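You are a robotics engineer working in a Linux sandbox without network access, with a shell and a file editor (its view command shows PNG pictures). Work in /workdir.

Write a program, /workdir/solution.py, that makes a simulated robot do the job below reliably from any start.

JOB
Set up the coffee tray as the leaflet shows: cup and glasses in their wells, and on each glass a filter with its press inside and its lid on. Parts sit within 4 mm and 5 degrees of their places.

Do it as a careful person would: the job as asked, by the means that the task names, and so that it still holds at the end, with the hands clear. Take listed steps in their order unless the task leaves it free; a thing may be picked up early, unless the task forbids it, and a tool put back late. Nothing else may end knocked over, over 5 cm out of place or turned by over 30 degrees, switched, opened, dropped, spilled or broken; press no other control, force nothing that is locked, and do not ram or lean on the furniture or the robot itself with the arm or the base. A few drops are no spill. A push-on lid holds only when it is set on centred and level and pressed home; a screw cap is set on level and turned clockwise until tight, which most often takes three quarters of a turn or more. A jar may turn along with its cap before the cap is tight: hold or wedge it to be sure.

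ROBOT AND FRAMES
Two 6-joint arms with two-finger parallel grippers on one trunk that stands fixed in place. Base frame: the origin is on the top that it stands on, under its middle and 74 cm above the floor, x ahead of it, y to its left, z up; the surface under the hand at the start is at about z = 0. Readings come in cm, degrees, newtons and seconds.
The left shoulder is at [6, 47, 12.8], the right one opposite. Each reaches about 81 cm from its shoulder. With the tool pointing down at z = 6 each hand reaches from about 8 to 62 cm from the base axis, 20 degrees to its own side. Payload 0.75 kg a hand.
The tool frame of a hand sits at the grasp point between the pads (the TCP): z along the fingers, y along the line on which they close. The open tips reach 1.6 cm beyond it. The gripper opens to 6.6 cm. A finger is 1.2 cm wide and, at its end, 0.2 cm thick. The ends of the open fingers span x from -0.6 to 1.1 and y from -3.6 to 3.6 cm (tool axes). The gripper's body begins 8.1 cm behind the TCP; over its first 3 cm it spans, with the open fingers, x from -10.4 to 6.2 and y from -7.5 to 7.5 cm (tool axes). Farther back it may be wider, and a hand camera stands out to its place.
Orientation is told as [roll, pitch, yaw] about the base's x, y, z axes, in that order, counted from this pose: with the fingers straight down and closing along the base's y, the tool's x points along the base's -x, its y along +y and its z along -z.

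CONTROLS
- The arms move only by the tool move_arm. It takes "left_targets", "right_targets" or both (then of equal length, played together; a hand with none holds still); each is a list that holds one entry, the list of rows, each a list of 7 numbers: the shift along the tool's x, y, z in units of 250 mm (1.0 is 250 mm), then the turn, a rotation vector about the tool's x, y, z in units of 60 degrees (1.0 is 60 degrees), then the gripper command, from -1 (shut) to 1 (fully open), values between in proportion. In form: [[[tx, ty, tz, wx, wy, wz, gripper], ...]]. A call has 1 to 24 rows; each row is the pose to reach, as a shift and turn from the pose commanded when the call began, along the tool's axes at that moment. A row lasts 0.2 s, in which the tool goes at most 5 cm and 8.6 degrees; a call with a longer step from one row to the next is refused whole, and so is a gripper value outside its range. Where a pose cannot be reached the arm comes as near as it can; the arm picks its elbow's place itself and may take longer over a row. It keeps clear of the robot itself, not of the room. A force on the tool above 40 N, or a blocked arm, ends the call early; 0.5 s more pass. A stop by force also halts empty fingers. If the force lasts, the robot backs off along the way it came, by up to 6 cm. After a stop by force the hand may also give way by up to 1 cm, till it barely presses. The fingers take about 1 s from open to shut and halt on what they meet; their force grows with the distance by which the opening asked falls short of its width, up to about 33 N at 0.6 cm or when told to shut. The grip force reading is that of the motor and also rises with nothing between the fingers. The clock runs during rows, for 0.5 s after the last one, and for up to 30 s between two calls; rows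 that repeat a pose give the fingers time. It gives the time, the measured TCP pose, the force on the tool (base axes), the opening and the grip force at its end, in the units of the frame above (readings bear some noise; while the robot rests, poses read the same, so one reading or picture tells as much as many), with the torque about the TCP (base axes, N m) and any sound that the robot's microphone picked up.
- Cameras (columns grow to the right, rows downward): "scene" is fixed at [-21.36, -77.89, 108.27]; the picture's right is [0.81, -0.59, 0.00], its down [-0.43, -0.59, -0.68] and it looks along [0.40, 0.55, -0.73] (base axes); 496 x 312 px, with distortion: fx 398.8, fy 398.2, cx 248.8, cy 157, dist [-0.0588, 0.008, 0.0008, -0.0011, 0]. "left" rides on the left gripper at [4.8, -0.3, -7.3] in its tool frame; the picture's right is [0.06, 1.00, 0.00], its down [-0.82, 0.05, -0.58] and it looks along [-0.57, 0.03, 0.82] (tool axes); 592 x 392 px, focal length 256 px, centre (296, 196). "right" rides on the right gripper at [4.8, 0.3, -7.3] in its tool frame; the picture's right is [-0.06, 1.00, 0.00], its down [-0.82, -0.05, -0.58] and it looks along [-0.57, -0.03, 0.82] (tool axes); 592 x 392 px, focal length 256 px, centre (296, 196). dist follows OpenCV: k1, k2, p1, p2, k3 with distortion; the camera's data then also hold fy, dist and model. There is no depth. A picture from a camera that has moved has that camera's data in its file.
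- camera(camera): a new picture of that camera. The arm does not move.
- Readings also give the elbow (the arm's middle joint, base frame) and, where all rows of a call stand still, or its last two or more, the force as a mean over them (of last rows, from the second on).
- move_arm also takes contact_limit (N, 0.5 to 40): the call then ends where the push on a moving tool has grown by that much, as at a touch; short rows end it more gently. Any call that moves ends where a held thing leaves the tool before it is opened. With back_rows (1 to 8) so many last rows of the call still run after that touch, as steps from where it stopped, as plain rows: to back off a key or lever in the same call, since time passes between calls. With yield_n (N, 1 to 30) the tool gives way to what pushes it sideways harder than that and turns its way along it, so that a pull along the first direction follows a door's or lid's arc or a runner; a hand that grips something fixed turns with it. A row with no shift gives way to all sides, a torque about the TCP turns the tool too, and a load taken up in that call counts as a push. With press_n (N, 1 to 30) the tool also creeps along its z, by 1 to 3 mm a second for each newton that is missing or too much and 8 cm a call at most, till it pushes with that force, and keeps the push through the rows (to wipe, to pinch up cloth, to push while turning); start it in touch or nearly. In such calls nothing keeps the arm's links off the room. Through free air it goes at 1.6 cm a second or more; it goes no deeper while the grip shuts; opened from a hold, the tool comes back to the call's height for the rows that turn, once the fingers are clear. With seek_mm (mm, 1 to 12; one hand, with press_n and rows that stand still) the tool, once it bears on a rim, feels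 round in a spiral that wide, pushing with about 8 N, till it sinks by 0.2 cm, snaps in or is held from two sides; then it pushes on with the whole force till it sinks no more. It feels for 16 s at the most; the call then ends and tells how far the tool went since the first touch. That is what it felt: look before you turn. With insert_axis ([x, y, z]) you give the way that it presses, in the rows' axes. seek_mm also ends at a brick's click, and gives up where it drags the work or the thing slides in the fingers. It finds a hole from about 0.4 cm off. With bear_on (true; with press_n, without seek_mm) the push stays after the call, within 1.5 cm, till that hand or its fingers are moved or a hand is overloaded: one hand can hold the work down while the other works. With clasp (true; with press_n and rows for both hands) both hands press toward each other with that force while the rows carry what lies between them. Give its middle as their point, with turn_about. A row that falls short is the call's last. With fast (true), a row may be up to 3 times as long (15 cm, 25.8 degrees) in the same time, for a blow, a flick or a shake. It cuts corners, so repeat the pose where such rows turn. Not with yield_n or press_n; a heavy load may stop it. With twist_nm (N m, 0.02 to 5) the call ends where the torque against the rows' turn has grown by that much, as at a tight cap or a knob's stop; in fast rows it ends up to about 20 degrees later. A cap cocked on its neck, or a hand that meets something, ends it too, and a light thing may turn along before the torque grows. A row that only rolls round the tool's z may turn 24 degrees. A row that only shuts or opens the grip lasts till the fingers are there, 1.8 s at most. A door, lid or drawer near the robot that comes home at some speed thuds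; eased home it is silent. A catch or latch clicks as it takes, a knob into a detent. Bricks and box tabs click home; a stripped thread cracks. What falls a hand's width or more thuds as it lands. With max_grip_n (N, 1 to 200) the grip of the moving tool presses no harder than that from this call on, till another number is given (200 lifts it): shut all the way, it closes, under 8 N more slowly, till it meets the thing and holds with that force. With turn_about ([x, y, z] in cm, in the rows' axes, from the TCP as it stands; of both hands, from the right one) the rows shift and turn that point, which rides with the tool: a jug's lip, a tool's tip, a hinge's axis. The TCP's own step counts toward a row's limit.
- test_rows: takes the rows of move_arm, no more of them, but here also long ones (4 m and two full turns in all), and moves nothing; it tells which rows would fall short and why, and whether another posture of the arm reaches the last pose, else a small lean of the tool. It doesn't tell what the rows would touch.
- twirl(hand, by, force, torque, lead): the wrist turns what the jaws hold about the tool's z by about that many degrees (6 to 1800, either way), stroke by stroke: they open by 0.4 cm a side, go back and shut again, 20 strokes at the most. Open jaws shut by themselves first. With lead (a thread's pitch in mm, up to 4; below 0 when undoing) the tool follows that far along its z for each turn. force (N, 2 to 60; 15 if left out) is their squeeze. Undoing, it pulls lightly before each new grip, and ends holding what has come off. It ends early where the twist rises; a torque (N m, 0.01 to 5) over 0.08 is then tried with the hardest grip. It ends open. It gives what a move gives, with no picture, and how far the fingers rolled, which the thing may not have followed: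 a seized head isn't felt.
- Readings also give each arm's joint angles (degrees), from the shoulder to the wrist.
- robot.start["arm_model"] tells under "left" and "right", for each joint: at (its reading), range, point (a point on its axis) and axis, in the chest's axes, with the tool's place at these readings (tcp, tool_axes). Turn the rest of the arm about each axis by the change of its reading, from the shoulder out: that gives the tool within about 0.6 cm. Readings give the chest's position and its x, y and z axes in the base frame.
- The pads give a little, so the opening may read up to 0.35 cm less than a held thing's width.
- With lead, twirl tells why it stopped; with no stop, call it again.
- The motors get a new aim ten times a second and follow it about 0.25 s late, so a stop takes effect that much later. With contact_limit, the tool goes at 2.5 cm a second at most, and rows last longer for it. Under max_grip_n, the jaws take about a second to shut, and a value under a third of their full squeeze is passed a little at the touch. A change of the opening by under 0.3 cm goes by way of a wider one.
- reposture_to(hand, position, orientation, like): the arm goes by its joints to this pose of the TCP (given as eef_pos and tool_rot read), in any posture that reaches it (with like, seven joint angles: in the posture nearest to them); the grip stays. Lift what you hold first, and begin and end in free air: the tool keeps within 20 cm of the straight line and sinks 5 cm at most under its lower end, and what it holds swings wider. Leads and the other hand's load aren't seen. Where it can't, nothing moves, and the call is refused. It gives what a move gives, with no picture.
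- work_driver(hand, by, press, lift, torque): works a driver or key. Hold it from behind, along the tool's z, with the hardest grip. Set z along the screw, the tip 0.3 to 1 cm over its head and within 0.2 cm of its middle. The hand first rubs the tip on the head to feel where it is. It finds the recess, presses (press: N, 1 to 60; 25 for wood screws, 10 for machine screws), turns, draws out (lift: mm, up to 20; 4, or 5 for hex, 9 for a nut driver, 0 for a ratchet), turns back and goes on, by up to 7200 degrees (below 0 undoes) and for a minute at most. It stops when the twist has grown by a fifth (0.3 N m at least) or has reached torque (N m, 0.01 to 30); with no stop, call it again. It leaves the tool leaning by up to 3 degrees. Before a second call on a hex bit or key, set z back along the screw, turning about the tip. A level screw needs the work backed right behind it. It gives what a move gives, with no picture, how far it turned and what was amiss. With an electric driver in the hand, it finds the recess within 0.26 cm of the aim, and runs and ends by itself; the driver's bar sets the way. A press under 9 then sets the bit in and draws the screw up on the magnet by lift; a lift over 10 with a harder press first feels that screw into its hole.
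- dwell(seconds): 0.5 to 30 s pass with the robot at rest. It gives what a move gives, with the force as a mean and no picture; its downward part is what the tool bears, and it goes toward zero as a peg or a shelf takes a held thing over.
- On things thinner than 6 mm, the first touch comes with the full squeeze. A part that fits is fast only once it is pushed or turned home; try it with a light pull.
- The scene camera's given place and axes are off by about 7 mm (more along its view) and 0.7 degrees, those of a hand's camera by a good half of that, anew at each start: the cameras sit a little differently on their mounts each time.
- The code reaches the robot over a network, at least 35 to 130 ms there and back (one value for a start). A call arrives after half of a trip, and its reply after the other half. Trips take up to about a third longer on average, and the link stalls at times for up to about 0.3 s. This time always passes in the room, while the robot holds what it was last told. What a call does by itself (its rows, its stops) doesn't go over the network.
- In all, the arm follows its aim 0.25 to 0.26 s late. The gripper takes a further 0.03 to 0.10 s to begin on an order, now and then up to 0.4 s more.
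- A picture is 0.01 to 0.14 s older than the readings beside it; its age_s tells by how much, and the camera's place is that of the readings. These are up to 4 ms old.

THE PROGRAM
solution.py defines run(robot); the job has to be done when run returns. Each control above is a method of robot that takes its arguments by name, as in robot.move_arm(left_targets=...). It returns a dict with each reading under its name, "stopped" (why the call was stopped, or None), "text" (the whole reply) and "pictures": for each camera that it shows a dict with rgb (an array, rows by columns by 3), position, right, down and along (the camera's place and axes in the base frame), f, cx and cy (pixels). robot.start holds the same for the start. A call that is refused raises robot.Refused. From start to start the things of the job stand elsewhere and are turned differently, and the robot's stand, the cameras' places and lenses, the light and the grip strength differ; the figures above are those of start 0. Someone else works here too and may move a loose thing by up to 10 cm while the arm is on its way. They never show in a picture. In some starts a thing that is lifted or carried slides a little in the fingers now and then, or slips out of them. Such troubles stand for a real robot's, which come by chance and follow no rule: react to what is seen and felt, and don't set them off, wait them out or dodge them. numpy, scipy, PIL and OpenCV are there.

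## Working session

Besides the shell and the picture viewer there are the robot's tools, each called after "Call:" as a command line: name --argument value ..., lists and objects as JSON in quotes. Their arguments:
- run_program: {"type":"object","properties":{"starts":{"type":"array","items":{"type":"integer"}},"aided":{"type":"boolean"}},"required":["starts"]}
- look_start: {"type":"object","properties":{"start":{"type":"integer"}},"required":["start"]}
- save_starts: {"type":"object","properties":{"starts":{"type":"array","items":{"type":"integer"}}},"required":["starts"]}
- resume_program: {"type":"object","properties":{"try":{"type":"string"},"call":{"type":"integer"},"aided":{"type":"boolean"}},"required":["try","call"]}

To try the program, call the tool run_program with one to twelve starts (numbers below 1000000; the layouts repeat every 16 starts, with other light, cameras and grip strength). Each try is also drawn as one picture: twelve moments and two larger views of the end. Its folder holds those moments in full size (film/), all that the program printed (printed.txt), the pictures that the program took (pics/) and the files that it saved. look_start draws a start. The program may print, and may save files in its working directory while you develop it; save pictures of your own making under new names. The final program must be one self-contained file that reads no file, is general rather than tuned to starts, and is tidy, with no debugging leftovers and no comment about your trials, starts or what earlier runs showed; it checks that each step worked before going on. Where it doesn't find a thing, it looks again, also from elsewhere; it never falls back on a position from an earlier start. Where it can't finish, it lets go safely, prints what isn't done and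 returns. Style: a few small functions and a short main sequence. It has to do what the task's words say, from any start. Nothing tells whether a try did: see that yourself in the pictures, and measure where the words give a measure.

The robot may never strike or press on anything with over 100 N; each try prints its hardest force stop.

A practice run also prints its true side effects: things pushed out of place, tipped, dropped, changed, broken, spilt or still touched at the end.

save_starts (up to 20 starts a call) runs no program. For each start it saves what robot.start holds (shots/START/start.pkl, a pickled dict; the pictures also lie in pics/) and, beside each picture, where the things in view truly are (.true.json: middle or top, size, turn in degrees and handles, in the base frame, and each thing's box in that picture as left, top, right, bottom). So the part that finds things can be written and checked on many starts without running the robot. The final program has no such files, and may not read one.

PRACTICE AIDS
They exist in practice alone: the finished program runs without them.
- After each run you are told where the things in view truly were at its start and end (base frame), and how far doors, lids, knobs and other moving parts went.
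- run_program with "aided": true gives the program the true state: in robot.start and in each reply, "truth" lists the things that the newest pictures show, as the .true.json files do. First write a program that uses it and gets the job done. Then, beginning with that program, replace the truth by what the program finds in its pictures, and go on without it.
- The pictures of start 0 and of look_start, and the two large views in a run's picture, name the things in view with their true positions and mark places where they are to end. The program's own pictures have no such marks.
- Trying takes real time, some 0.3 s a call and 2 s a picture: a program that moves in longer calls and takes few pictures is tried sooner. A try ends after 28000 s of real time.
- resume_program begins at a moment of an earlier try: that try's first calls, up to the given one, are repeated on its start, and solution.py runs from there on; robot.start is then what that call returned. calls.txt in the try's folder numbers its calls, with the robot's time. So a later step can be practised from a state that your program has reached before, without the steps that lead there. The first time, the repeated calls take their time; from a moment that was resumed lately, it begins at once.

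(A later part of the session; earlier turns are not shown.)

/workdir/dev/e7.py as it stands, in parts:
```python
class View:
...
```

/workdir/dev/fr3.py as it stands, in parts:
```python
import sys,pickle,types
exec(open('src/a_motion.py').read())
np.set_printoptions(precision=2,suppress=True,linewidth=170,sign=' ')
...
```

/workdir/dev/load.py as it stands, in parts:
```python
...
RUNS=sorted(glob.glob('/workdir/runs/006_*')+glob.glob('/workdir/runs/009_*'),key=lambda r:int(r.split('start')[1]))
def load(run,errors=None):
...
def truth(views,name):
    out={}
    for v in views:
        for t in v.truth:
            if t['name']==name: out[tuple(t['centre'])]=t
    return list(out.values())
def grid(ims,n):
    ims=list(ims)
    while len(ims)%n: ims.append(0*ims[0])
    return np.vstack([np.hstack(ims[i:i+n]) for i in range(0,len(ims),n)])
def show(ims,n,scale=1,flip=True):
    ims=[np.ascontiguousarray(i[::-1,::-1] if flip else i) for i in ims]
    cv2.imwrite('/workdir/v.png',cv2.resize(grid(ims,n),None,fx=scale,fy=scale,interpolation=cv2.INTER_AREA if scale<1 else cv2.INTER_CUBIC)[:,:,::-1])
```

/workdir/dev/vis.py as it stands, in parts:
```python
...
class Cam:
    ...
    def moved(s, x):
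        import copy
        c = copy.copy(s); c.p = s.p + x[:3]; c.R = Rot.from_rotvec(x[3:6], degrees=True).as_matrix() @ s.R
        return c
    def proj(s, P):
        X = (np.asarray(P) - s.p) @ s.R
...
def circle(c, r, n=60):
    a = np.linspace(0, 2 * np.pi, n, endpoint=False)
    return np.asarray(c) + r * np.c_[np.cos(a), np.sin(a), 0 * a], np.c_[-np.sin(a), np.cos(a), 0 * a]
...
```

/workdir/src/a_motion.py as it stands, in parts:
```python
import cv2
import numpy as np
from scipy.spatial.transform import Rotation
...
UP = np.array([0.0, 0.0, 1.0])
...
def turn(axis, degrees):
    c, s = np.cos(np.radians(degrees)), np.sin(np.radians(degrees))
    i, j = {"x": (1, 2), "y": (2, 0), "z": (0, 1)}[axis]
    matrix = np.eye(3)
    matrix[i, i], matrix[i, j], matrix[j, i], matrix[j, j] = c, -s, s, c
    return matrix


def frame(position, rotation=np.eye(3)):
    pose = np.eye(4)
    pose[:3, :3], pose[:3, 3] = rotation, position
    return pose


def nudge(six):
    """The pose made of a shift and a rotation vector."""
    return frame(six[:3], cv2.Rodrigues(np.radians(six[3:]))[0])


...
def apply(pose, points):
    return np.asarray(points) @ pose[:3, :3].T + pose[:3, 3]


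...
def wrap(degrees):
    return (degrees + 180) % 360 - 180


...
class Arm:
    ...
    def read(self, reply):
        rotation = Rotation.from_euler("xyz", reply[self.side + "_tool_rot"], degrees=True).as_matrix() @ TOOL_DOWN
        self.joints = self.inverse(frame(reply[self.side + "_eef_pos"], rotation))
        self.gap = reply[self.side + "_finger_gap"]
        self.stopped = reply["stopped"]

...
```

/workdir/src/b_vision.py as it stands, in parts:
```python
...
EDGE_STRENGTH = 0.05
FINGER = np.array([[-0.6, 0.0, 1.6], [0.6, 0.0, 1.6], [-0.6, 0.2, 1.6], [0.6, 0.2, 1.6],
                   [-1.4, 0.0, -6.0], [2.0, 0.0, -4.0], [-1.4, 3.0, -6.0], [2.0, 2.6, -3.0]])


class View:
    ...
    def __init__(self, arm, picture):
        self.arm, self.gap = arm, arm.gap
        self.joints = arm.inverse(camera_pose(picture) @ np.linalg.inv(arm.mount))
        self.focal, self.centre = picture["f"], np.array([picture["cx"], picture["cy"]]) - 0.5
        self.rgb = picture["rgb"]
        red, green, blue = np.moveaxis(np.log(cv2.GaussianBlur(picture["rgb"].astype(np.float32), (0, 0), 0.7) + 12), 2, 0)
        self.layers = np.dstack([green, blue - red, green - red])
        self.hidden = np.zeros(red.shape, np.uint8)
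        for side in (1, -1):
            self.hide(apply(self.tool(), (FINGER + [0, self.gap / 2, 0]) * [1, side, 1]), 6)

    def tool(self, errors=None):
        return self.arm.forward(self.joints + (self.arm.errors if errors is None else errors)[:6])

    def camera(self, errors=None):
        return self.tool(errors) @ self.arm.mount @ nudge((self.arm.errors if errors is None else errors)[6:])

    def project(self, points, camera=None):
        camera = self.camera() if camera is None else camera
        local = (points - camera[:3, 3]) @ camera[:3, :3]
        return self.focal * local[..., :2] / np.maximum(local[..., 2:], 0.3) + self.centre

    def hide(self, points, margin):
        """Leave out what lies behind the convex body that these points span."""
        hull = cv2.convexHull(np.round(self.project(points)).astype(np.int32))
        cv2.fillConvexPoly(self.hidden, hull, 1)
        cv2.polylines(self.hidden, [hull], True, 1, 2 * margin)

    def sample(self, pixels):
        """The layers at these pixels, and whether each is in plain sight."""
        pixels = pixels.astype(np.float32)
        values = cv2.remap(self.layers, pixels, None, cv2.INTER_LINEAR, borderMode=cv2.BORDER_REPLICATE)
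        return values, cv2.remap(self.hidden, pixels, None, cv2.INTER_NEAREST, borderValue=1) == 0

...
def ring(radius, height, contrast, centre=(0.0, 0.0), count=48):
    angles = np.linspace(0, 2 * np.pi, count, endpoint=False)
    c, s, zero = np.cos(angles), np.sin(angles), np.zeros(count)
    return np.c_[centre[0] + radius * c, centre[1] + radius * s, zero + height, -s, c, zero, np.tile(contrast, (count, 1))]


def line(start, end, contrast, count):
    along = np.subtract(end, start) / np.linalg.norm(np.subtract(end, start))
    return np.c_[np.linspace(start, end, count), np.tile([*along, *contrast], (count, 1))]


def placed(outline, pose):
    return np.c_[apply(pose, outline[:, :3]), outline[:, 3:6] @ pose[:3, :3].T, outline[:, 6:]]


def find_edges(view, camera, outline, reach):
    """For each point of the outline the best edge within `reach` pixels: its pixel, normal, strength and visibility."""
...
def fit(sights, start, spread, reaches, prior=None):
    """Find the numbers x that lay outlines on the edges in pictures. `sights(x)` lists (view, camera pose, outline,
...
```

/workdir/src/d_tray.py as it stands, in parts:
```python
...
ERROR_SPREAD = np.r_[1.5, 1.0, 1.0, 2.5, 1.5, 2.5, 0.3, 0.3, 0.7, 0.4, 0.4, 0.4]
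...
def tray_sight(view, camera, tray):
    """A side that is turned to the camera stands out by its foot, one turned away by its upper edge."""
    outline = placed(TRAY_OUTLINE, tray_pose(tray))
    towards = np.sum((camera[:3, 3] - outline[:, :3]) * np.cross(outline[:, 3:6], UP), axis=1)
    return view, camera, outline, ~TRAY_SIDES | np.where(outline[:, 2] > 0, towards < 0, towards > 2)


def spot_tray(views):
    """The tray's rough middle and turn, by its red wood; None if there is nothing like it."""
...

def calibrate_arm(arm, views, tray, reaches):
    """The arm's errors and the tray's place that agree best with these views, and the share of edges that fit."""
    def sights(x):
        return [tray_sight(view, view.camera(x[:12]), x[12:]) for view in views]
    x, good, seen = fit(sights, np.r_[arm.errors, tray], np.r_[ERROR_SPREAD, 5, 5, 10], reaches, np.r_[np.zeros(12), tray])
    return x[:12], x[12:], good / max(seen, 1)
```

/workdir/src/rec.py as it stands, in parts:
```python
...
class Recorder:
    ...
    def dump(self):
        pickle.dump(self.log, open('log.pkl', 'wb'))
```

View /workdir/v.png

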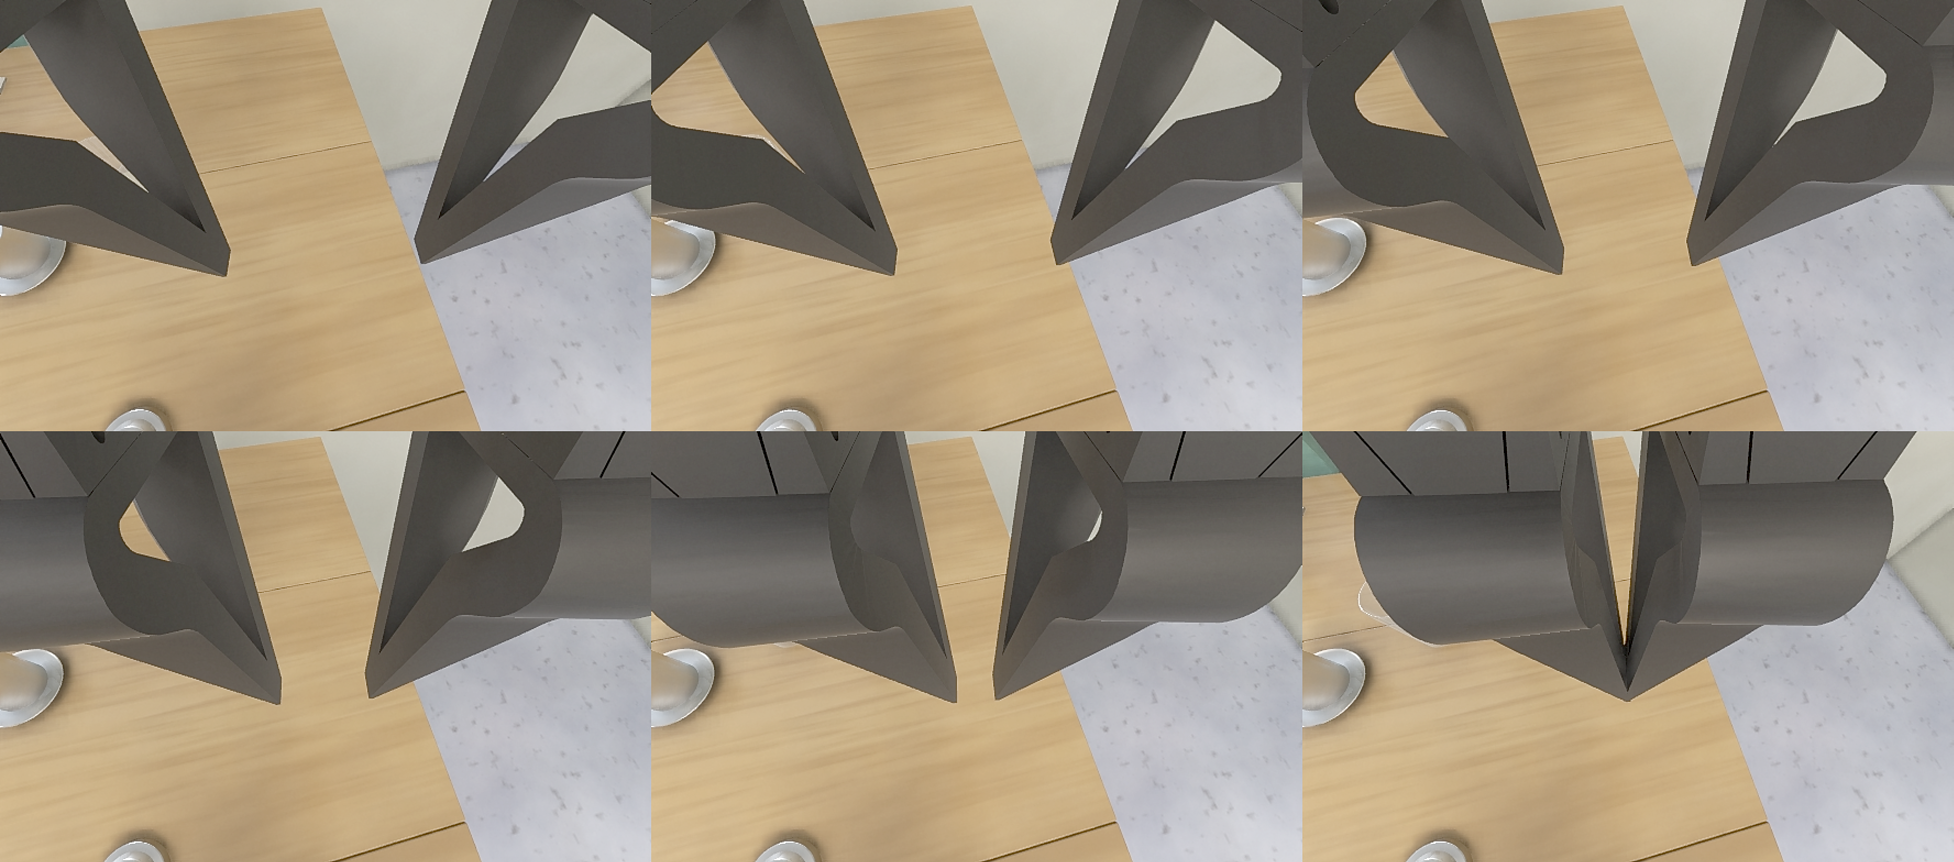

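```bash
cd /workdir && cat > dev/fing.py <<'E'
exec(open('dev/load.py').read())
from scipy.optimize import least_squares
ERR=pickle.load(open('dev/err1.pkl','rb'))
def lines(v):
    """three lines per finger from the silhouette (flipped pixel coords -> real)"""
    g=v.layers[...,0]; im=g[::-1,::-1]
    m=(im<np.log(12+78)).astype(np.uint8); m=cv2.morphologyEx(m,cv2.MORPH_OPEN,np.ones((3,3)))
    cs,_=cv2.findContours(m,cv2.RETR_EXTERNAL,cv2.CHAIN_APPROX_NONE)
    out=[]
    for c in sorted(cs,key=cv2.contourArea)[-2:]:
        p=cv2.approxPolyDP(c,1.5,True)[:,0]; out.append(p)
    return out
arms,views=load('runs/010_start1',ERR['/workdir/runs/006_start1'])
for v in views[6:11]:
    print(v.gap,[l.tolist() for l in lines(v)])
a=arms['right']; print(a.errors, a.mount)
def back(v,uv,y):
    M=a.mount@nudge(a.errors[6:]); d=M[:3,:3]@np.r_[(np.array([591,391])-uv-v.centre)/v.focal,1]
    return M[:3,3]+d*(y-M[1,3])/d[1]
for uv in [(227,275),(230,250),(135,0),(421,264),(415,240),(490,0)]:
    print(back(views[6],np.array(uv)/1.1,3.3*(1 if uv[0]<300 else -1)))
E
python3 dev/fing.py
```

```text
6.6 [[[591, 0], [447, 0], [377, 214], [383, 239], [590, 167], [590, 165], [566, 163], [591, 161], [591, 91], [507, 108], [441, 164], [440, 162], [502, 80], [535, 15], [539, 11], [591, 46]], [[0, 0], [0, 47], [21, 31], [59, 91], [134, 173], [132, 174], [69, 128], [0, 120], [0, 203], [60, 219], [57, 234], [42, 256], [51, 251], [63, 238], [68, 220], [188, 248], [205, 250], [209, 229], [113, 0]]]
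5.5 [[[0, 0], [0, 83], [51, 37], [82, 90], [136, 153], [134, 154], [100, 126], [17, 114], [9, 109], [0, 99], [0, 195], [5, 194], [11, 198], [19, 198], [57, 210], [58, 227], [44, 253], [51, 249], [61, 237], [65, 224], [65, 212], [213, 249], [220, 249], [223, 225], [138, 1]], [[591, 0], [425, 0], [363, 216], [368, 240], [560, 169], [559, 166], [538, 166], [538, 164], [552, 162], [591, 163]]]
4.4 [[[403, 0], [349, 217], [354, 241], [535, 170], [535, 168], [507, 167], [507, 165], [591, 166], [591, 0]], [[0, 0], [0, 197], [36, 193], [55, 207], [58, 215], [57, 229], [52, 240], [41, 255], [56, 244], [62, 233], [64, 225], [62, 202], [234, 249], [237, 224], [162, 0]]]
3.0 [[[375, 0], [332, 216], [336, 242], [499, 172], [499, 170], [468, 170], [469, 167], [577, 169], [591, 166], [591, 0]], [[0, 0], [0, 199], [39, 196], [48, 200], [53, 205], [58, 219], [56, 231], [43, 253], [54, 246], [61, 235], [64, 224], [61, 206], [55, 200], [46, 196], [67, 192], [86, 194], [232, 242], [254, 247], [255, 223], [192, 0]]]
1.3 [[[313, 243], [317, 243], [461, 171], [521, 172], [542, 166], [567, 150], [591, 121], [591, 0], [341, 0], [311, 213]], [[0, 0], [0, 163], [28, 185], [55, 195], [71, 196], [127, 189], [267, 244], [277, 245], [277, 223], [229, 0]]]
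[-0.08 -0.4   0.58 -1.59 -0.07 -3.74 -0.08 -0.02  0.06  0.21  0.19  0.03] [[-0.06 -0.82 -0.57  4.8 ]
 [ 1.   -0.05 -0.03  0.33]
 [-0.   -0.58  0.82 -7.28]
 [ 0.    0.    0.    1.  ]]
[ 0.94  3.3   1.45]
[ 0.05  3.3   1.38]
[-1.41  3.3  -5.32]
[ 0.75 -3.3   1.86]
[-0.19 -3.3   1.81]
[-1.55 -3.3  -5.12]
```

```bash
cd /workdir && cat > dev/fing.py <<'E'
exec(open('dev/load.py').read())
from scipy.optimize import least_squares
ERR=pickle.load(open('dev/err1.pkl','rb'))
cams=[]
for r in RUNS:
    arms,views=load(r,ERR[r]); n=r.split('start')[1]
    extra=load('runs/010_start'+n,ERR[r])[1] if n in '0 1 9'.split() else []
    for s,a in arms.items():
        vs=[v for v in views if v.arm is a and v.tag=='survey'][:9:2]+[v for v in extra if v.arm.side==s and v.gap>2]
        for v in vs: v.hidden[:]=0
        cams.append((n,s,a,vs))
def outline(g,gap):
    B=np.array([g[0],g[8],g[1]]);A=np.array([g[2],g[8],g[3]]);A2=A+[0,g[7],0]
    C=B+np.array([g[4],g[9],-1])*6; D=A2+np.array([g[5],g[6],-1])*2.5
    o=[]
    for s in (1,-1):
        f=lambda p:(p+[0,gap/2,0])*[1,s,1]
        for p,q,n,lo,hi in ((C,B,14,0,.95),(B,A,6,.2,.8),(A2,D,12,.1,1)):
            p,q=f(p+lo*(q-p)),f(p+hi*(q-p))
            o.append(line(p,q,(-s,0,0),n))
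    return np.vstack(o)
g=np.array([-.07,1.6,.85,1.65,-.2,.25,.6,.1,0,0]); X=[c[2].errors[6:].copy() for c in cams]
def sights(c,x,g): return [(v,c[2].mount@nudge(x),outline(g,v.gap),np.ones(64,bool)) for v in c[3]]
SP=np.array([.3,.3,.7,.4,.4,.4])
for it,reach in enumerate((14,8,4,2,2)):
    E=[]
    for c,x in zip(cams,X):
        if it==0: x[:],gd,sn=fit(lambda y:sights(c,y,g),x,SP,(20,14))
        E.append([find_edges(v,cam,o,reach) for v,cam,o,_ in sights(c,x,g)])
    def res(p,split=False):
        gg=p[:10]; R=[]; O={}
        for k,(c,e) in enumerate(zip(cams,E)):
            x=p[10+6*k:16+6*k]; cam=c[2].mount@nudge(x); r=[]
            for v,(px,nn,st,seen) in zip(c[3],e):
                if v.gap not in O: O[v.gap]=outline(gg,v.gap)
                r.append((((v.project(O[v.gap][:,:3],cam)-px)*nn).sum(1))[seen&(st>.2)])
            R.append(np.concatenate(r)); R.append(x/SP*.7)
        return R if split else np.concatenate(R)
    p=np.r_[g,np.concatenate(X)]
    R=res(p,True); from scipy.sparse import lil_matrix
    S=lil_matrix((sum(map(len,R)),len(p)),dtype=int); S[:,:10]=1; i=0
    for k in range(len(cams)):
        n=len(R[2*k])+6; S[i:i+n,10+6*k:16+6*k]=1; i+=n
    sol=least_squares(res,p,loss='soft_l1',f_scale=max(.4,reach/6),jac_sparsity=S,x_scale='jac',max_nfev=12,tr_options=dict(atol=1e-10,btol=1e-10,maxiter=2000)); g=sol.x[:10]; X=list(sol.x[10:].reshape(-1,6))
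    print(np.round(g,3).tolist(),np.median(np.abs(sol.fun)))
R=res(sol.x,True)
for k,(c,x) in enumerate(zip(cams,X)): print(c[0],c[1][0],x,c[2].errors[6:],'%.2f'%np.median(np.abs(R[2*k])),len(R[2*k]))
print(np.mean(X,0),np.std(X,0))
E
time python3 dev/fing.py
```

```text
[-0.095, 1.609, 0.824, 1.604, -0.341, 0.229, 0.243, 0.425, 0.009, 0.087] 0.1503940640335984
[-0.096, 1.604, 0.832, 1.597, -0.36, 0.23, 0.337, 0.357, 0.009, 0.099] 0.11835683705160051
[-0.091, 1.599, 0.881, 1.589, -0.362, 0.214, 0.396, 0.214, 0.008, 0.1] 0.09200629854440243
[-0.088, 1.597, 0.898, 1.587, -0.363, 0.207, 0.419, 0.165, 0.008, 0.1] 0.0862049560476032
[-0.088, 1.597, 0.898, 1.586, -0.363, 0.207, 0.418, 0.166, 0.008, 0.1] 0.08559313546621075
0 l [-0.14 -0.04 -0.2   0.21  0.36  0.18] [-0.05  0.03 -0.2   0.12 -0.04  0.06] 0.08 534
0 r [-0.15  0.49  0.74  0.05  0.    0.11] [-0.09  0.43  0.91 -0.08 -0.04 -0.05] 0.07 556
1 l [ 0.1   0.11 -1.05  0.35  0.23 -0.46] [ 0.11  0.12 -1.03  0.09 -0.06 -0.07] 0.13 538
1 r [-0.08 -0.02 -0.04  0.22 -0.38  0.29] [-0.08 -0.02  0.06  0.21  0.19  0.03] 0.07 566
2 l [-0.33  0.14  0.35 -0.06  0.29  0.34] [-0.24  0.17  0.37 -0.1   0.08  0.03] 0.08 278
2 r [ 0.09  0.03  0.34 -0.06 -0.19  0.26] [ 0.01  0.04  0.48 -0.04  0.11  0.12] 0.07 302
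3 l [ 0.27 -0.14 -0.8  -0.11 -0.12 -0.14] [ 0.21 -0.14 -0.81 -0.24 -0.15 -0.12] 0.10 278
3 r [ 0.08  0.22 -0.46  0.07 -0.08  0.02] [ 0.06  0.18 -0.27 -0.03  0.1   0.06] 0.07 307
4 l [-0.12  0.19  0.39 -0.13 -0.3  -0.12] [-0.11  0.25  0.4  -0.13 -0.28 -0.26] 0.13 275
4 r [-0.18 -0.46  0.29 -0.01 -0.45  0.45] [-0.21 -0.28  0.08 -0.21  0.06  0.05] 0.14 293
5 l [-0.21 -0.    0.82  0.34  0.26  0.16] [-0.09  0.02  0.81  0.24  0.02  0.07] 0.08 285
5 r [-0.05 -0.06  0.08 -0.03  0.11 -0.09] [-0.06  0.01  0.11 -0.02  0.15  0.05] 0.06 301
6 l [-0.41 -0.45 -0.38 -0.32  0.28 -0.18] [-0.32 -0.32 -0.45 -0.19 -0.14 -0.05] 0.08 291
6 r [ 0.13 -0.15  0.14  0.1   0.04  0.32] [ 0.09 -0.15  0.13  0.06  0.22  0.09] 0.12 303
7 l [ 0.09 -0.09 -0.13 -0.32 -0.09 -0.05] [ 0.08 -0.01 -0.11 -0.36 -0.21 -0.18] 0.06 294
7 r [-0.04  0.24 -0.09  0.2  -0.13  0.33] [-0.01  0.3  -0.01  0.17  0.13  0.12] 0.06 293
8 l [-0.22  0.14 -0.45  0.12  0.43 -0.08] [-0.2   0.22 -0.43  0.05  0.07  0.05] 0.10 277
8 r [ 0.2  -0.05 -0.43 -0.21  0.2   0.49] [ 0.14 -0.19 -0.24 -0.28  0.43  0.27] 0.06 314
9 l [-0.11  0.44  0.97  0.06  0.29 -0.21] [-0.07  0.43  0.95 -0.09  0.07  0.11] 0.12 492
9 r [-0.31  0.03 -0.12 -0.35 -0.69  0.33] [-0.39  0.1  -0.01 -0.31  0.   -0.  ] 0.08 562
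10 l [ 0.46  0.19  0.19  0.02  0.2   0.04] [ 0.47  0.18  0.12 -0.06  0.03 -0.12] 0.10 285
10 r [ 0.31  0.14 -0.28  0.29 -0.07 -0.12] [ 0.19  0.04 -0.21 -0.03  0.1   0.16] 0.09 310
11 l [-0.27 -0.38  0.31 -0.05 -0.03 -0.1 ] [-0.31 -0.21  0.33  0.07 -0.3  -0.14] 0.07 274
11 r [-0.04  0.15  0.09 -0.32 -0.07  0.18] [-0.06  0.14  0.12 -0.26  0.1   0.04] 0.08 301
12 l [ 0.06 -0.2   0.11  0.15 -0.04  0.51] [-0.01 -0.19  0.23  0.11  0.04 -0.01] 0.09 285
12 r [ 0.26 -0.18  0.01  0.23 -0.32 -0.2 ] [ 0.21 -0.18  0.09  0.09 -0.12 -0.12] 0.09 311
13 l [ 0.89 -0.13 -0.92 -0.14  0.49 -0.35] [ 0.84 -0.11 -0.89 -0.12  0.14 -0.1 ] 0.09 295
13 r [ 0.12 -0.27 -0.31 -0.03 -0.13  0.03] [-0.01 -0.28 -0.18 -0.14  0.28  0.08] 0.08 318
15 l [-0.37 -0.1   0.65 -0.24  0.21 -0.18] [-0.25 -0.07  0.68 -0.23 -0.29 -0.13] 0.12 276
15 r [-0.27  0.08 -0.1  -0.13 -0.24  0.49] [-0.35  0.05 -0.1  -0.24  0.15  0.13] 0.08 297
[-0.01 -0.   -0.01 -0.    0.    0.08] [ 0.27  0.22  0.48  0.2   0.27  0.26]
real	0m11.795s
user	0m13.899s
sys	0m1.488s
```

```bash
cd /workdir && python3 - <<'E'
import re
s=open('src/b_vision.py').read()
s=s.replace('''FINGER = np.array([[-0.6, 0.0, 1.6], [0.6, 0.0, 1.6], [-0.6, 0.2, 1.6], [0.6, 0.2, 1.6],
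                   [-1.4, 0.0, -6.0], [2.0, 0.0, -4.0], [-1.4, 3.0, -6.0], [2.0, 2.6, -3.0]])
''','''FINGER = np.array([[-2.27, 0.61, -4.4], [-0.09, 0.01, 1.6], [0.9, 0.01, 1.59], [0.9, 0.17, 1.59], [1.42, 1.22, -0.91],
                   [-2.8, 0.7, -5.9], [2.2, 4.6, -3.0], [2.2, 4.6, -6.0]])      # corners; y counts from the pad
''')
s=s.replace('''        for side in (1, -1):
            self.hide(apply(self.tool(), (FINGER + [0, self.gap / 2, 0]) * [1, side, 1]), 6)
''','''        self.hide_fingers()

    def fingers(self):
        return [(FINGER + [0, self.gap / 2, 0]) * [1, side, 1] for side in (1, -1)]

    def hide_fingers(self):
        self.hidden[:] = 0
        for corners in self.fingers():
            self.hide(apply(self.tool(), corners), 3)
''')
open('src/b_vision.py','w').write(s)
s=open('src/d_tray.py').read()
s=s[:s.index('def calibrate_arm')]+'''def finger_sights(views, errors):
    """The straight edges of the fingers, in the tool's frame."""
    def outline(view):
        return np.vstack([line(c[a] + 0.15 * (c[b] - c[a]), c[b] + 0.15 * (c[a] - c[b]), (side, 0, 0), count)
                          for side, c in zip((-1, 1), view.fingers()) for a, b, count in ((0, 1, 12), (1, 2, 6), (3, 4, 12))])
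    return [(view, view.arm.mount @ nudge(errors[6:]), outline(view), np.ones(60, bool)) for view in views]


def find_fingers(arm, views):
    """How the camera really sits on the hand, by where it sees the fingers."""
    bare = [copy.copy(view) for view in views]
    for view in bare:
        view.hidden = np.zeros_like(view.hidden)
    arm.errors = fit(lambda errors: finger_sights(bare, errors), arm.errors, ERROR_SPREAD, (22, 14, 8, 4, 2, 2))[0]
    for view in views:
        view.hide_fingers()
    return bare


def calibrate(arms, views, bare, tray, reaches):
    """Set the arms' errors so that they agree best with these views. Returns the tray and the share of edges that fit."""
    def sights(x):
        errors = dict(zip(arms, x[3:].reshape(-1, 12)))
        return [tray_sight(view, view.camera(errors[view.arm]), x[:3]) for view in views] + \\
               [sight for arm in arms for sight in finger_sights(bare[arm], errors[arm])]
    start, prior = np.concatenate([tray] + [arm.errors for arm in arms]), np.r_[tray, np.zeros(12 * len(arms))]
    x, good, seen = fit(sights, start, np.r_[5, 5, 10, np.tile(ERROR_SPREAD, len(arms))], reaches, prior)
    for arm, errors in zip(arms, x[3:].reshape(-1, 12)):
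        arm.errors = errors
    return x[:3], good / max(seen, 1)
'''
open('src/d_tray.py','w').write(s)
s=open('src/a_motion.py').read()
s=s.replace('import cv2\n','import copy\n\nimport cv2\n',1)
open('src/a_motion.py','w').write(s)
E
cat > dev/t2.py <<'E'
exec(open('dev/load.py').read())
res={}
for r in RUNS:
    arms,views=load(r); t=truth(views,'coffee tray')[0]; T=[*t['centre'][:2],t['yaw']]; bare={}; trs=[]; t0=time.time()
    for s,a in arms.items():
        sv=[v for v in views if v.tag=='survey' and v.arm is a]
        bare[a]=find_fingers(a,sv)[::3]; e0=a.errors
        for v in views: v.hide_fingers()
        tr=spot_tray(sv)
        cv=[v for v in views if v.tag=='calib' and v.arm is a]; c=[]
        for flip in (0,180):
            a.errors=e0
            t1,sh=calibrate([a],cv[:1],bare,tr+[0,0,flip],(24,20,16,12,8,5,3))
            t2,sh2=calibrate([a],cv,bare,t1,(16,10,6,4,2,2)); c.append((sh2,sh,a.errors,t2))
        sh2,sh,a.errors,t2=max(c,key=lambda c:c[0]); trs.append(t2)
    # waist offsets that make the two agree
    from scipy.optimize import least_squares
    def moved(a,tr,d): return np.r_[a.shoulder[:2]+turn('z',a.sign*d)[:2,:2]@(tr[:2]-a.shoulder[:2]),tr[2]+a.sign*d]
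    A=list(arms.values())
    sol=least_squares(lambda d:np.r_[wrap(moved(A[0],trs[0],d[0])-moved(A[1],trs[1],d[1]))*[1,1,.5],.02*d],[0,0])
    for a,d in zip(A,sol.x): a.errors[0]+=d
    tr=moved(A[0],trs[0],sol.x[0])
    cv=[v for v in views if v.tag=='calib']
    tr,sh=calibrate(A,cv,bare,tr,(8,4,2,2)); e1=wrap(tr-T)
    tr,sh2=calibrate(A,cv+[v for v in views if v.tag=='survey'],bare,tr,(4,2,2))
    print(r[-7:],sol.fun[:3],'%.2f %.2f'%(sh,sh2),e1,wrap(tr-T),A[0].errors[:6],A[1].errors[:6],'%.1f'%(time.time()-t0))
    res[r]={s:a.errors for s,a in arms.items()}
pickle.dump(res,open('dev/err2.pkl','wb'))
E
python3 dev/t2.py
```

```text
_start0 [-0.    0.5  -0.42] 0.88 0.82 [-0.   -0.38 -1.49] [-0.01 -0.5  -1.6 ] [ 0.94 -0.   -0.37  0.72 -2.07 -2.53] [ 1.24  0.04  0.3  -5.28  0.98 -0.71] 3.2
_start1 [-0.    0.1  -0.09] 0.95 0.89 [-0.28 -0.08  0.03] [-0.16 -0.05 -0.04] [ 0.11 -0.39  0.32 -0.19 -0.03 -0.27] [ 0.62 -0.35  0.46 -1.67 -0.12 -4.33] 3.2
_start2 [ 0.   -0.15  0.17] 0.92 0.87 [-0.56  0.06 -0.52] [-0.48  0.06 -0.5 ] [ 1.03  0.12 -0.69 -1.69  1.11  2.34] [-1.73 -0.03 -0.5   3.47  4.02  0.75] 3.4
_start3 [ 0.    0.28 -0.21] 0.87 0.83 [ 0.1  -0.11  0.26] [ 0.1  -0.17  0.08] [ 1.18  0.03 -0.09 -2.26 -1.23 -0.89] [ 0.71  0.12  0.17 -2.33 -0.28  0.09] 4.7
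_start4 [-0.    0.05 -0.06] 0.87 0.79 [-0.04 -0.57 -1.05] [-0.09 -0.63 -1.07] [-0.83  0.11 -0.26  4.23 -1.26  2.99] [-0.89 -0.29  0.5  -0.07  1.56 -0.85] 3.1
_start5 [-0.   -0.11  0.14] 0.94 0.90 [-0.05 -0.09 -0.21] [-0.1  -0.04 -0.31] [-1.6  -0.15 -0.18  4.15  1.13 -1.16] [-0.23  0.03 -0.11  0.59  0.26 -1.55] 3.6
_start6 [-0.    0.27 -0.27] 0.93 0.86 [-0.21  0.27  0.29] [-0.18  0.27  0.2 ] [ 0.63  0.24 -0.05 -2.38  0.44  0.16] [ 1.61  0.33 -0.25 -2.78 -1.31 -1.42] 3.8
_start7 [ 0.    0.37 -0.33] 0.94 0.88 [-0.43  0.14  0.64] [-0.42  0.07  0.44] [ 0.95 -0.16  0.36 -2.71  0.48  0.54] [ 0.7   0.01  0.2  -1.   -0.05  0.84] 4.6
_start8 [-0.    0.03 -0.03] 0.94 0.89 [ 0.41  0.31  1.38] [ 0.47  0.27  1.61] [-1.97 -0.41  0.51  2.81  0.35  1.1 ] [ 2.32  0.31 -0.48 -3.85 -4.02 -0.65] 3.1
_start9 [ 0.    0.33 -0.22] 0.78 0.77 [ 0.19  0.05 -0.18] [ 0.18  0.12 -0.16] [ 1.29  0.59 -0.21 -3.36 -2.03 -1.74] [-0.28  0.06 -0.47  0.98  0.07 -2.91] 4.0
start10 [-0.    0.02 -0.02] 0.85 0.82 [ 0.39  0.17 -0.24] [ 0.4   0.16 -0.14] [-0.    0.35 -0.31 -0.4  -0.67  1.78] [ 0.46  0.18 -0.57 -0.38 -1.26  3.89] 3.2
start11 [-0.   -0.16  0.14] 0.93 0.86 [-0.26  0.4   0.94] [-0.38  0.34  0.86] [-0.81 -0.38  0.32  0.79  2.29 -0.74] [-0.69 -0.29  0.16  3.34  0.08 -1.62] 3.4
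start12 [ 0.    0.02 -0.01] 0.89 0.85 [ 0.15  0.22 -0.03] [ 0.19  0.16 -0.11] [ 0.11 -0.41  0.2  -1.14  0.27  1.57] [-0.09 -0.21 -0.2   1.25 -0.62  0.04] 3.8
start13 [ 0.    0.15 -0.18] 0.90 0.83 [ 0.56  0.51 -0.05] [ 0.58  0.41  0.15] [ 1.38  0.34 -0.18 -4.94 -1.22  0.53] [-0.09 -0.06 -0.49  1.84 -1.8  -3.9 ] 3.8
start15 [-0.   -0.26  0.24] 0.89 0.85 [-0.06 -0.28 -0.12] [-0.04 -0.36 -0.38] [-1.39 -0.31 -0.37  5.04  0.25 -1.41] [-0.81 -0.07  0.12  0.46  1.42 -1.67] 4.1
```

```bash
cd /workdir && cat > dev/prof.py <<'E'
exec(open('dev/load.py').read())
ERR=pickle.load(open('dev/err2.pkl','rb'))
arms,views=load('runs/006_start0',ERR['/workdir/runs/006_start0'])
log=pickle.load(open('runs/003_start0/log.pkl','rb')); S=[]
for l in log:
    if l[0]=='snap': S.append(View(arms[l[1]],l[3]['pictures'][l[1]]))
PRO={'filter':[(4.15,1.3),(2.6,1.1),(2.6,5.8),(2.45,5.8),(2.3,0)],
'glass':[(3,7.8),(2.4,0),(2.2,.9),(2.3,2.4)],
'lid':[(3,0),(3,.8),(2.35,.8),(1.95,1.7),(.7,1.9),(.7,3.3)],
'press':[(2.2,0),(2.2,.35),(.3,.1),(.55,2.35),(.55,3.7)],
'cup':[(2.5,4.4),(2.2,4.4),(2.5,2.3),(1.7,1),(1.7,0)]}
POS={'filter':(1,[37.2,22.1,0]),'glass':(3,[31.1,38.3,0]),'lid':(5,[41.7,38.9,0]),'press':(7,[56,41.7,0]),'cup':(9,[22.7,-16.9,0])}
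def side(v,c,rings,res=.014,half=4.6,top=8.4):
    cam=v.camera(); d=c-cam[:3,3]; d[2]=0; d/=np.linalg.norm(d); u=np.cross(d,UP)
    a,h=np.meshgrid(np.arange(-half,half,res),np.arange(top,-2,-res))
    px=v.project(c+a[...,None]*u+h[...,None]*UP).astype(np.float32)
    im=cv2.remap(v.rgb,px,None,cv2.INTER_CUBIC); im=np.clip((im/255.)**.7*255,0,255).astype(np.uint8)
    for r,z in rings:
        P=ring(r,z,(0,0,0),c[:2],60)[:,:3]+[0,0,c[2]]-cam[:3,3]
        Q=cam[:3,3]+P*((c-cam[:3,3])@d/(P@d))[:,None]-c
        for x,y in zip((Q@u+half)/res,(top-Q[:,2])/res): cv2.circle(im,(int(x),int(y)),1,(255,0,0),-1)
    return im
if __name__=='__main__':
    show([side(S[i],np.array(c,float),PRO[k]) for k,(i,c) in POS.items()],3,1,False)
E
python3 dev/prof.py
```

```text
(no output)
```

View /workdir/v.png

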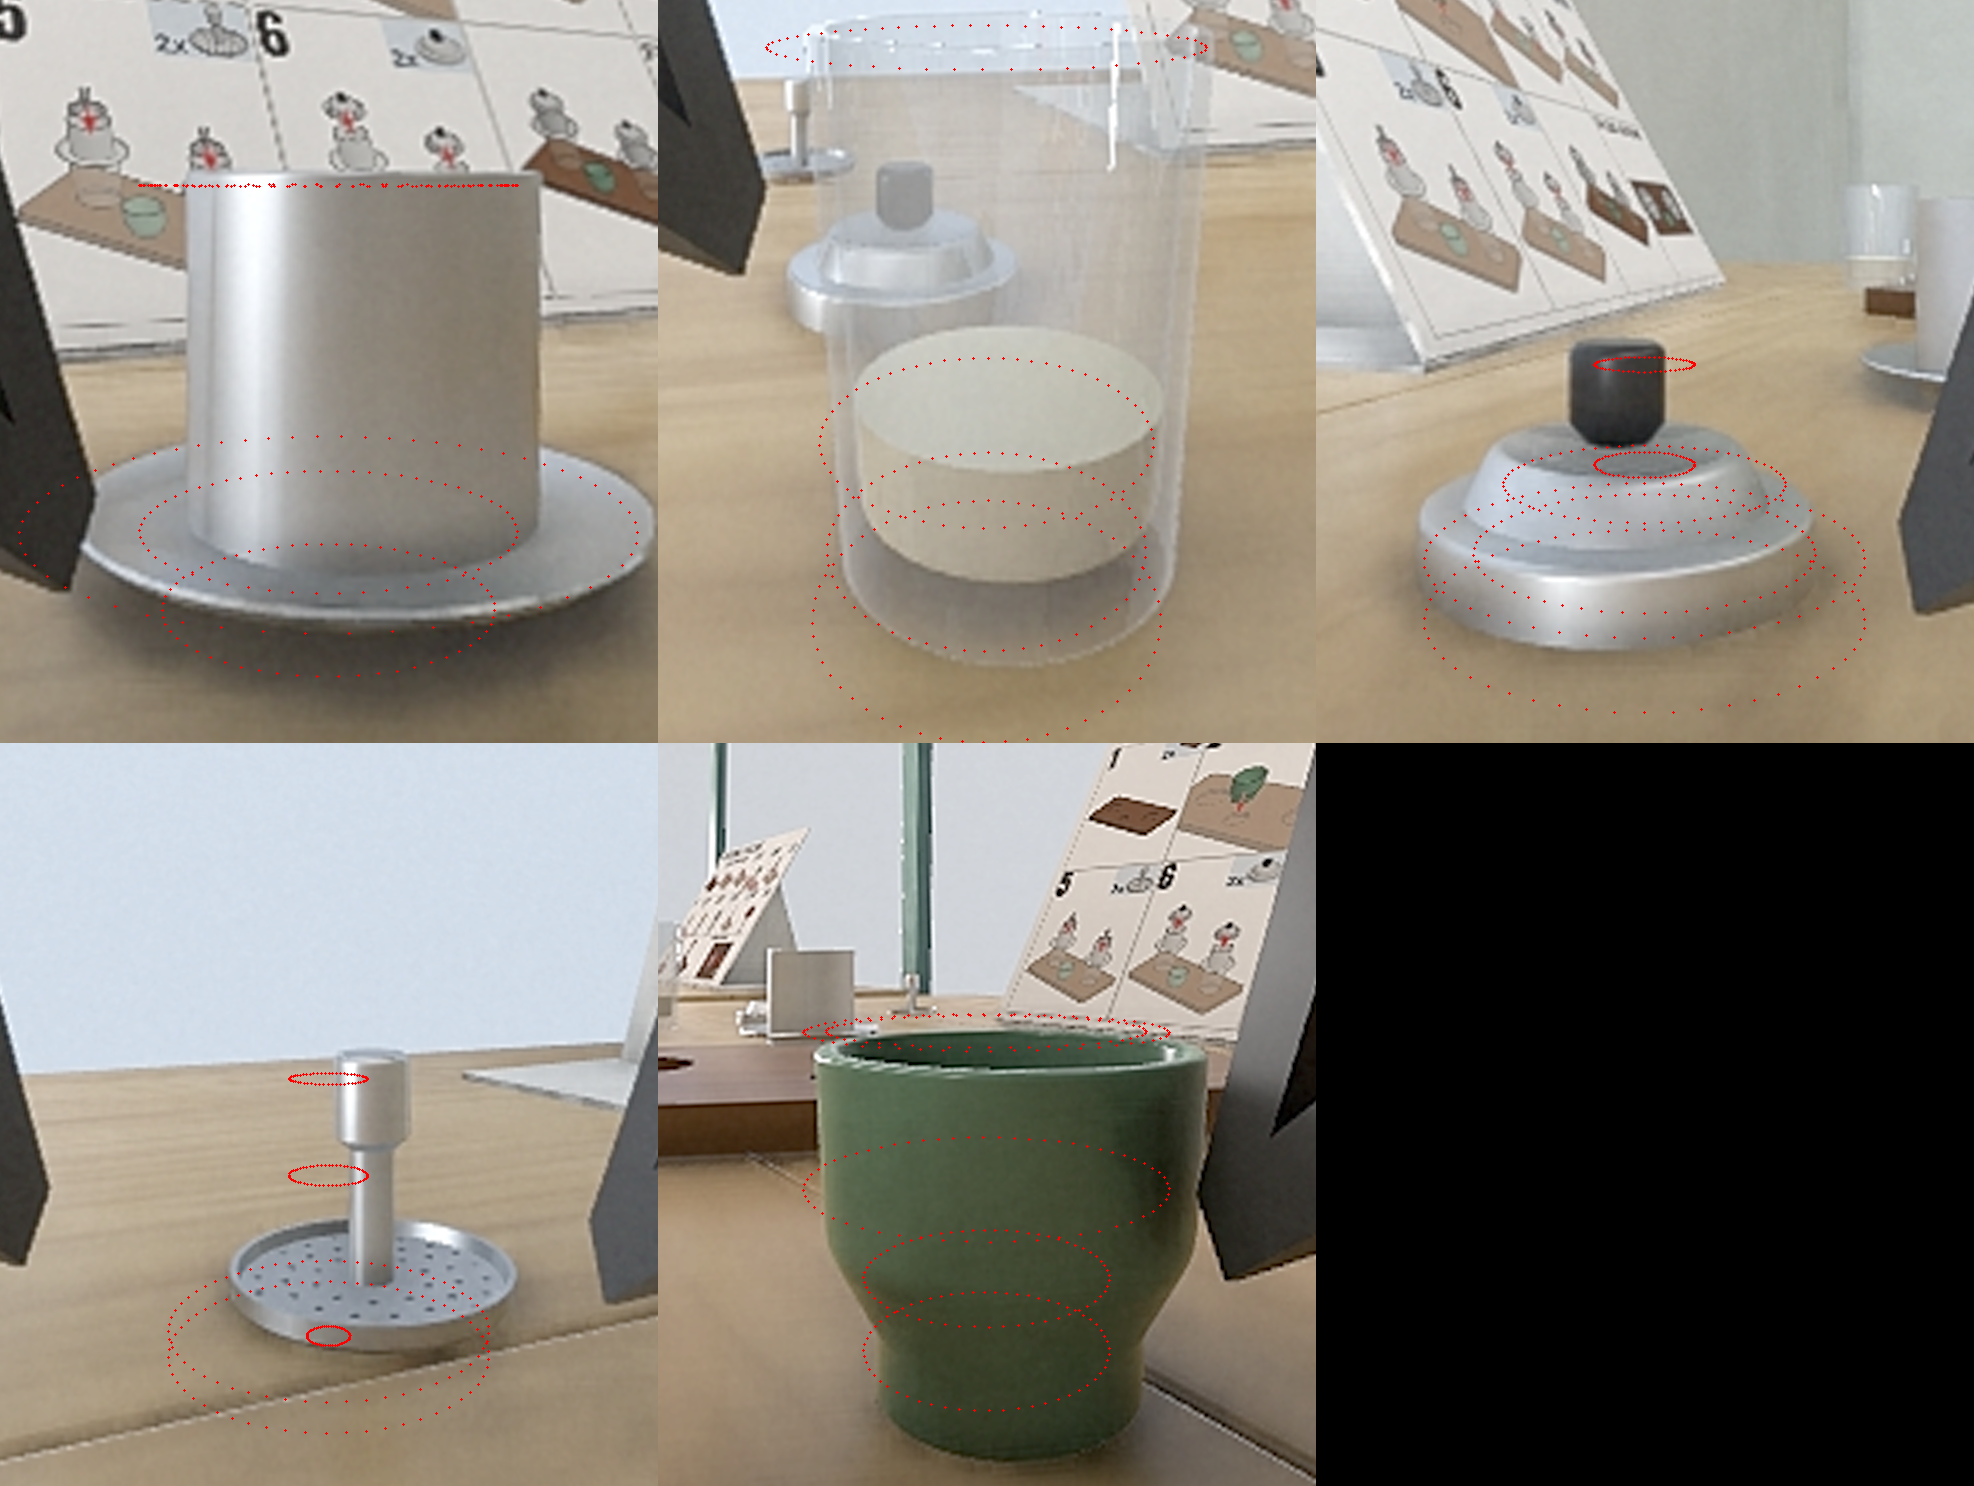

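```bash
cd /workdir && cat > src/c_parts.py <<'E'


# ---------------------------------------------------------------- the parts

ALL, FAR, NEAR = 0, -1, 1         # the part of a ring that shows as an edge, seen from the camera
METAL, DARK = (0.0, -0.6, 0.0), (0.5, 0.0, 0.0)


class Shape:
    """A round part: its profile as (height, radius) and its rings as (radius, height, contrast, which part shows)."""

    def __init__(self, profile, rings, opaque=True):
        self.heights, self.radii = np.transpose(profile)
        self.height, self.radius, self.rings, self.opaque = self.heights[-1], self.radii.max(), rings, opaque
        counts = [int(16 + 12 * radius) for radius, *_ in rings]
        self.outline = np.vstack([ring(*spec[:3], count=count) for spec, count in zip(rings, counts)])
        self.halves = np.repeat([spec[3] for spec in rings], counts)
        self.hull = np.vstack([ring(radius, height, METAL, count=16)[:, :3] for height, radius in profile])

    def covers(self, eye, points):
        """Which of these points the part hides from the eye; both in the part's own frame."""
        levels = np.arange(0.05, self.height, 0.15)
        share = (levels - points[:, 2:]) / (eye[2] - points[:, 2:])
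        crossing = points[:, None, :2] + share[..., None] * (eye[:2] - points[:, None, :2])
        inside = np.linalg.norm(crossing, axis=2) < np.interp(levels, self.heights, self.radii) - 0.02
        return self.opaque & np.any(inside & (levels > points[:, 2:] + 0.2), axis=1)

    def facing(self, eye):
        points = self.outline[:, :3]
        towards = np.sum((eye - points) * np.cross(self.outline[:, 3:6], UP), axis=1)
        return (self.halves * towards >= 0) & ~self.covers(eye, points)


SHAPES = {
    "cup": Shape([(0, 1.7), (0.8, 1.7), (2.0, 2.4), (4.4, 2.5)],
                 [(2.5, 4.3, (0, 0, -0.6), ALL), (2.22, 4.4, DARK, ALL)]),
    "glass": Shape([(0, 2.45), (7.8, 3.0)],
                   [(3.0, 7.8, (0, -1, 0), ALL), (2.31, 2.45, (-0.4, 0, -0.6), FAR), (2.28, 1.0, (-0.4, 0, -0.6), NEAR)], opaque=False),
    "filter": Shape([(0, 2.4), (0.8, 2.4), (0.9, 4.15), (1.0, 4.15), (1.1, 2.57), (5.8, 2.57)],
                    [(2.42, 5.8, DARK, ALL), (4.15, 1.0, METAL, ALL)]),
    "press": Shape([(0, 2.2), (0.35, 2.2), (0.4, 0.33), (2.3, 0.33), (2.35, 0.58), (3.7, 0.58)],
                   [(2.2, 0.35, METAL, FAR), (2.2, 0.0, METAL, NEAR), (0.58, 3.65, METAL, FAR)]),
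    "lid": Shape([(0, 3.0), (0.9, 3.0), (0.95, 2.35), (1.8, 1.9), (1.85, 0.74), (3.3, 0.74)],
                 [(3.0, 0.85, METAL, FAR), (3.0, 0.0, METAL, NEAR), (0.74, 3.25, DARK, FAR), (0.74, 2.1, DARK, NEAR)]),
}


def part_sights(kind, views, pose):
    """Sights of a part that is expected at this pose, as a function of its shift and turn from there."""
    shape, cameras = SHAPES[kind], [view.camera() for view in views]
    facing = [shape.facing(apply(np.linalg.inv(pose), camera[:3, 3])) for camera in cameras]
    return lambda x: [(view, camera, placed(shape.outline, pose @ nudge(np.r_[x, 0, 0, 0][:6])), shown)
                      for view, camera, shown in zip(views, cameras, facing)]
E
cat > dev/hov.py <<'E'
exec(open('dev/load.py').read())
ERR=pickle.load(open(sys.argv[1] if len(sys.argv)>1 and sys.argv[1].endswith('pkl') else 'dev/err2.pkl','rb'))
KIND={'coffee glass':'glass','coffee filter':'filter','filter press':'press','filter lid':'lid','green tea cup':'cup'}
H=[]
for r in RUNS:
    arms,views=load(r,ERR[r]); hv=[v for v in views if v.tag=='hover']
    for a,b in zip(hv,hv[1:]):
        if a.arm is b.arm and np.hypot(*(a.tool()-b.tool())[:2,3])<3.2 and a.tool()[2,3]>b.tool()[2,3]+2:
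            ts=[min([t for t in v.truth if t['name'] in KIND],key=lambda t:np.hypot(*(t['centre'][:2]-b.tool()[:2,3]))) for v in (a,b)]
            if ts[0]['centre']==ts[1]['centre'] and np.hypot(*(ts[0]['centre'][:2]-b.tool()[:2,3]))<3.5: H.append((r[-2:],KIND[ts[0]['name']],a,b,np.r_[ts[0]['centre'][:2],0]))
def local(kind,vs,p,reaches=(24,16,10,6,3,2,2),sz=.5):
    x,g,s=fit(part_sights(kind,vs,frame(p)),np.zeros(3),[2,2,sz],reaches); return p+x,g/max(s,1)
E
cat > /tmp/a.py <<'E'
exec(open('dev/hov.py').read())
import matplotlib; matplotlib.use('Agg'); import matplotlib.pyplot as plt
fig,ax=plt.subplots(5,5,figsize=(20,14))
for row,kind in enumerate(SHAPES):
    R=[];PR={}
    for n,k,a,b,p in H:
        if k!=kind: continue
        q,sh=local(k,[a,b],p); q,sh=local(k,[a,b],q,(3,2,2)); qa,_=local(k,[a],q,(3,2,2),3); qb,_=local(k,[b],q,(3,2,2),3)
        R.append(np.r_[q-p,sh,qa-qb])
        S=SHAPES[k]; eye=b.camera()[:3,3]-q; fac=S.facing(eye); i=0
        for j,(r,z,c,h) in enumerate(S.rings):
            m=int(16+12*r); o=S.outline[i:i+m]; f=fac[i:i+m]; i+=m
            d=np.arange(-.5,.51,.02); P=q+o[:,None,:3]+d[None,:,None]*np.cross(o[:,3:6],UP)[:,None]
            val,seen=b.sample(b.project(P)); ok=f&seen.all(1)
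            if ok.any(): pr=np.mean(val[ok],0); PR.setdefault(j,[]).append(pr-pr[-5:].mean(0))
    R=np.array(R); print(kind,len(R),'med',np.median(R,0),'mad',1.48*np.median(np.abs(R-np.median(R,0)),0),'minshare',np.sort(R[:,3])[:4])
    for j,pr in PR.items():
        pr=np.array(pr)
        for c,col in enumerate('kbg'):
            ax[row,j].plot(d,np.median(pr[...,c],0),col); ax[row,j].fill_between(d,*np.percentile(pr[...,c],[5,95],axis=0),color=col,alpha=.15)
        ax[row,j].set_title(kind+str(SHAPES[kind].rings[j][:2])); ax[row,j].grid()
plt.tight_layout(); plt.savefig('v.png',dpi=80)
E
python3 /tmp/a.py
```

```text
Traceback (most recent call last):
  File "/tmp/a.py", line 2, in <module>
    import matplotlib; matplotlib.use('Agg'); import matplotlib.pyplot as plt
    ^^^^^^^^^^^^^^^^^
ModuleNotFoundError: No module named 'matplotlib'
```

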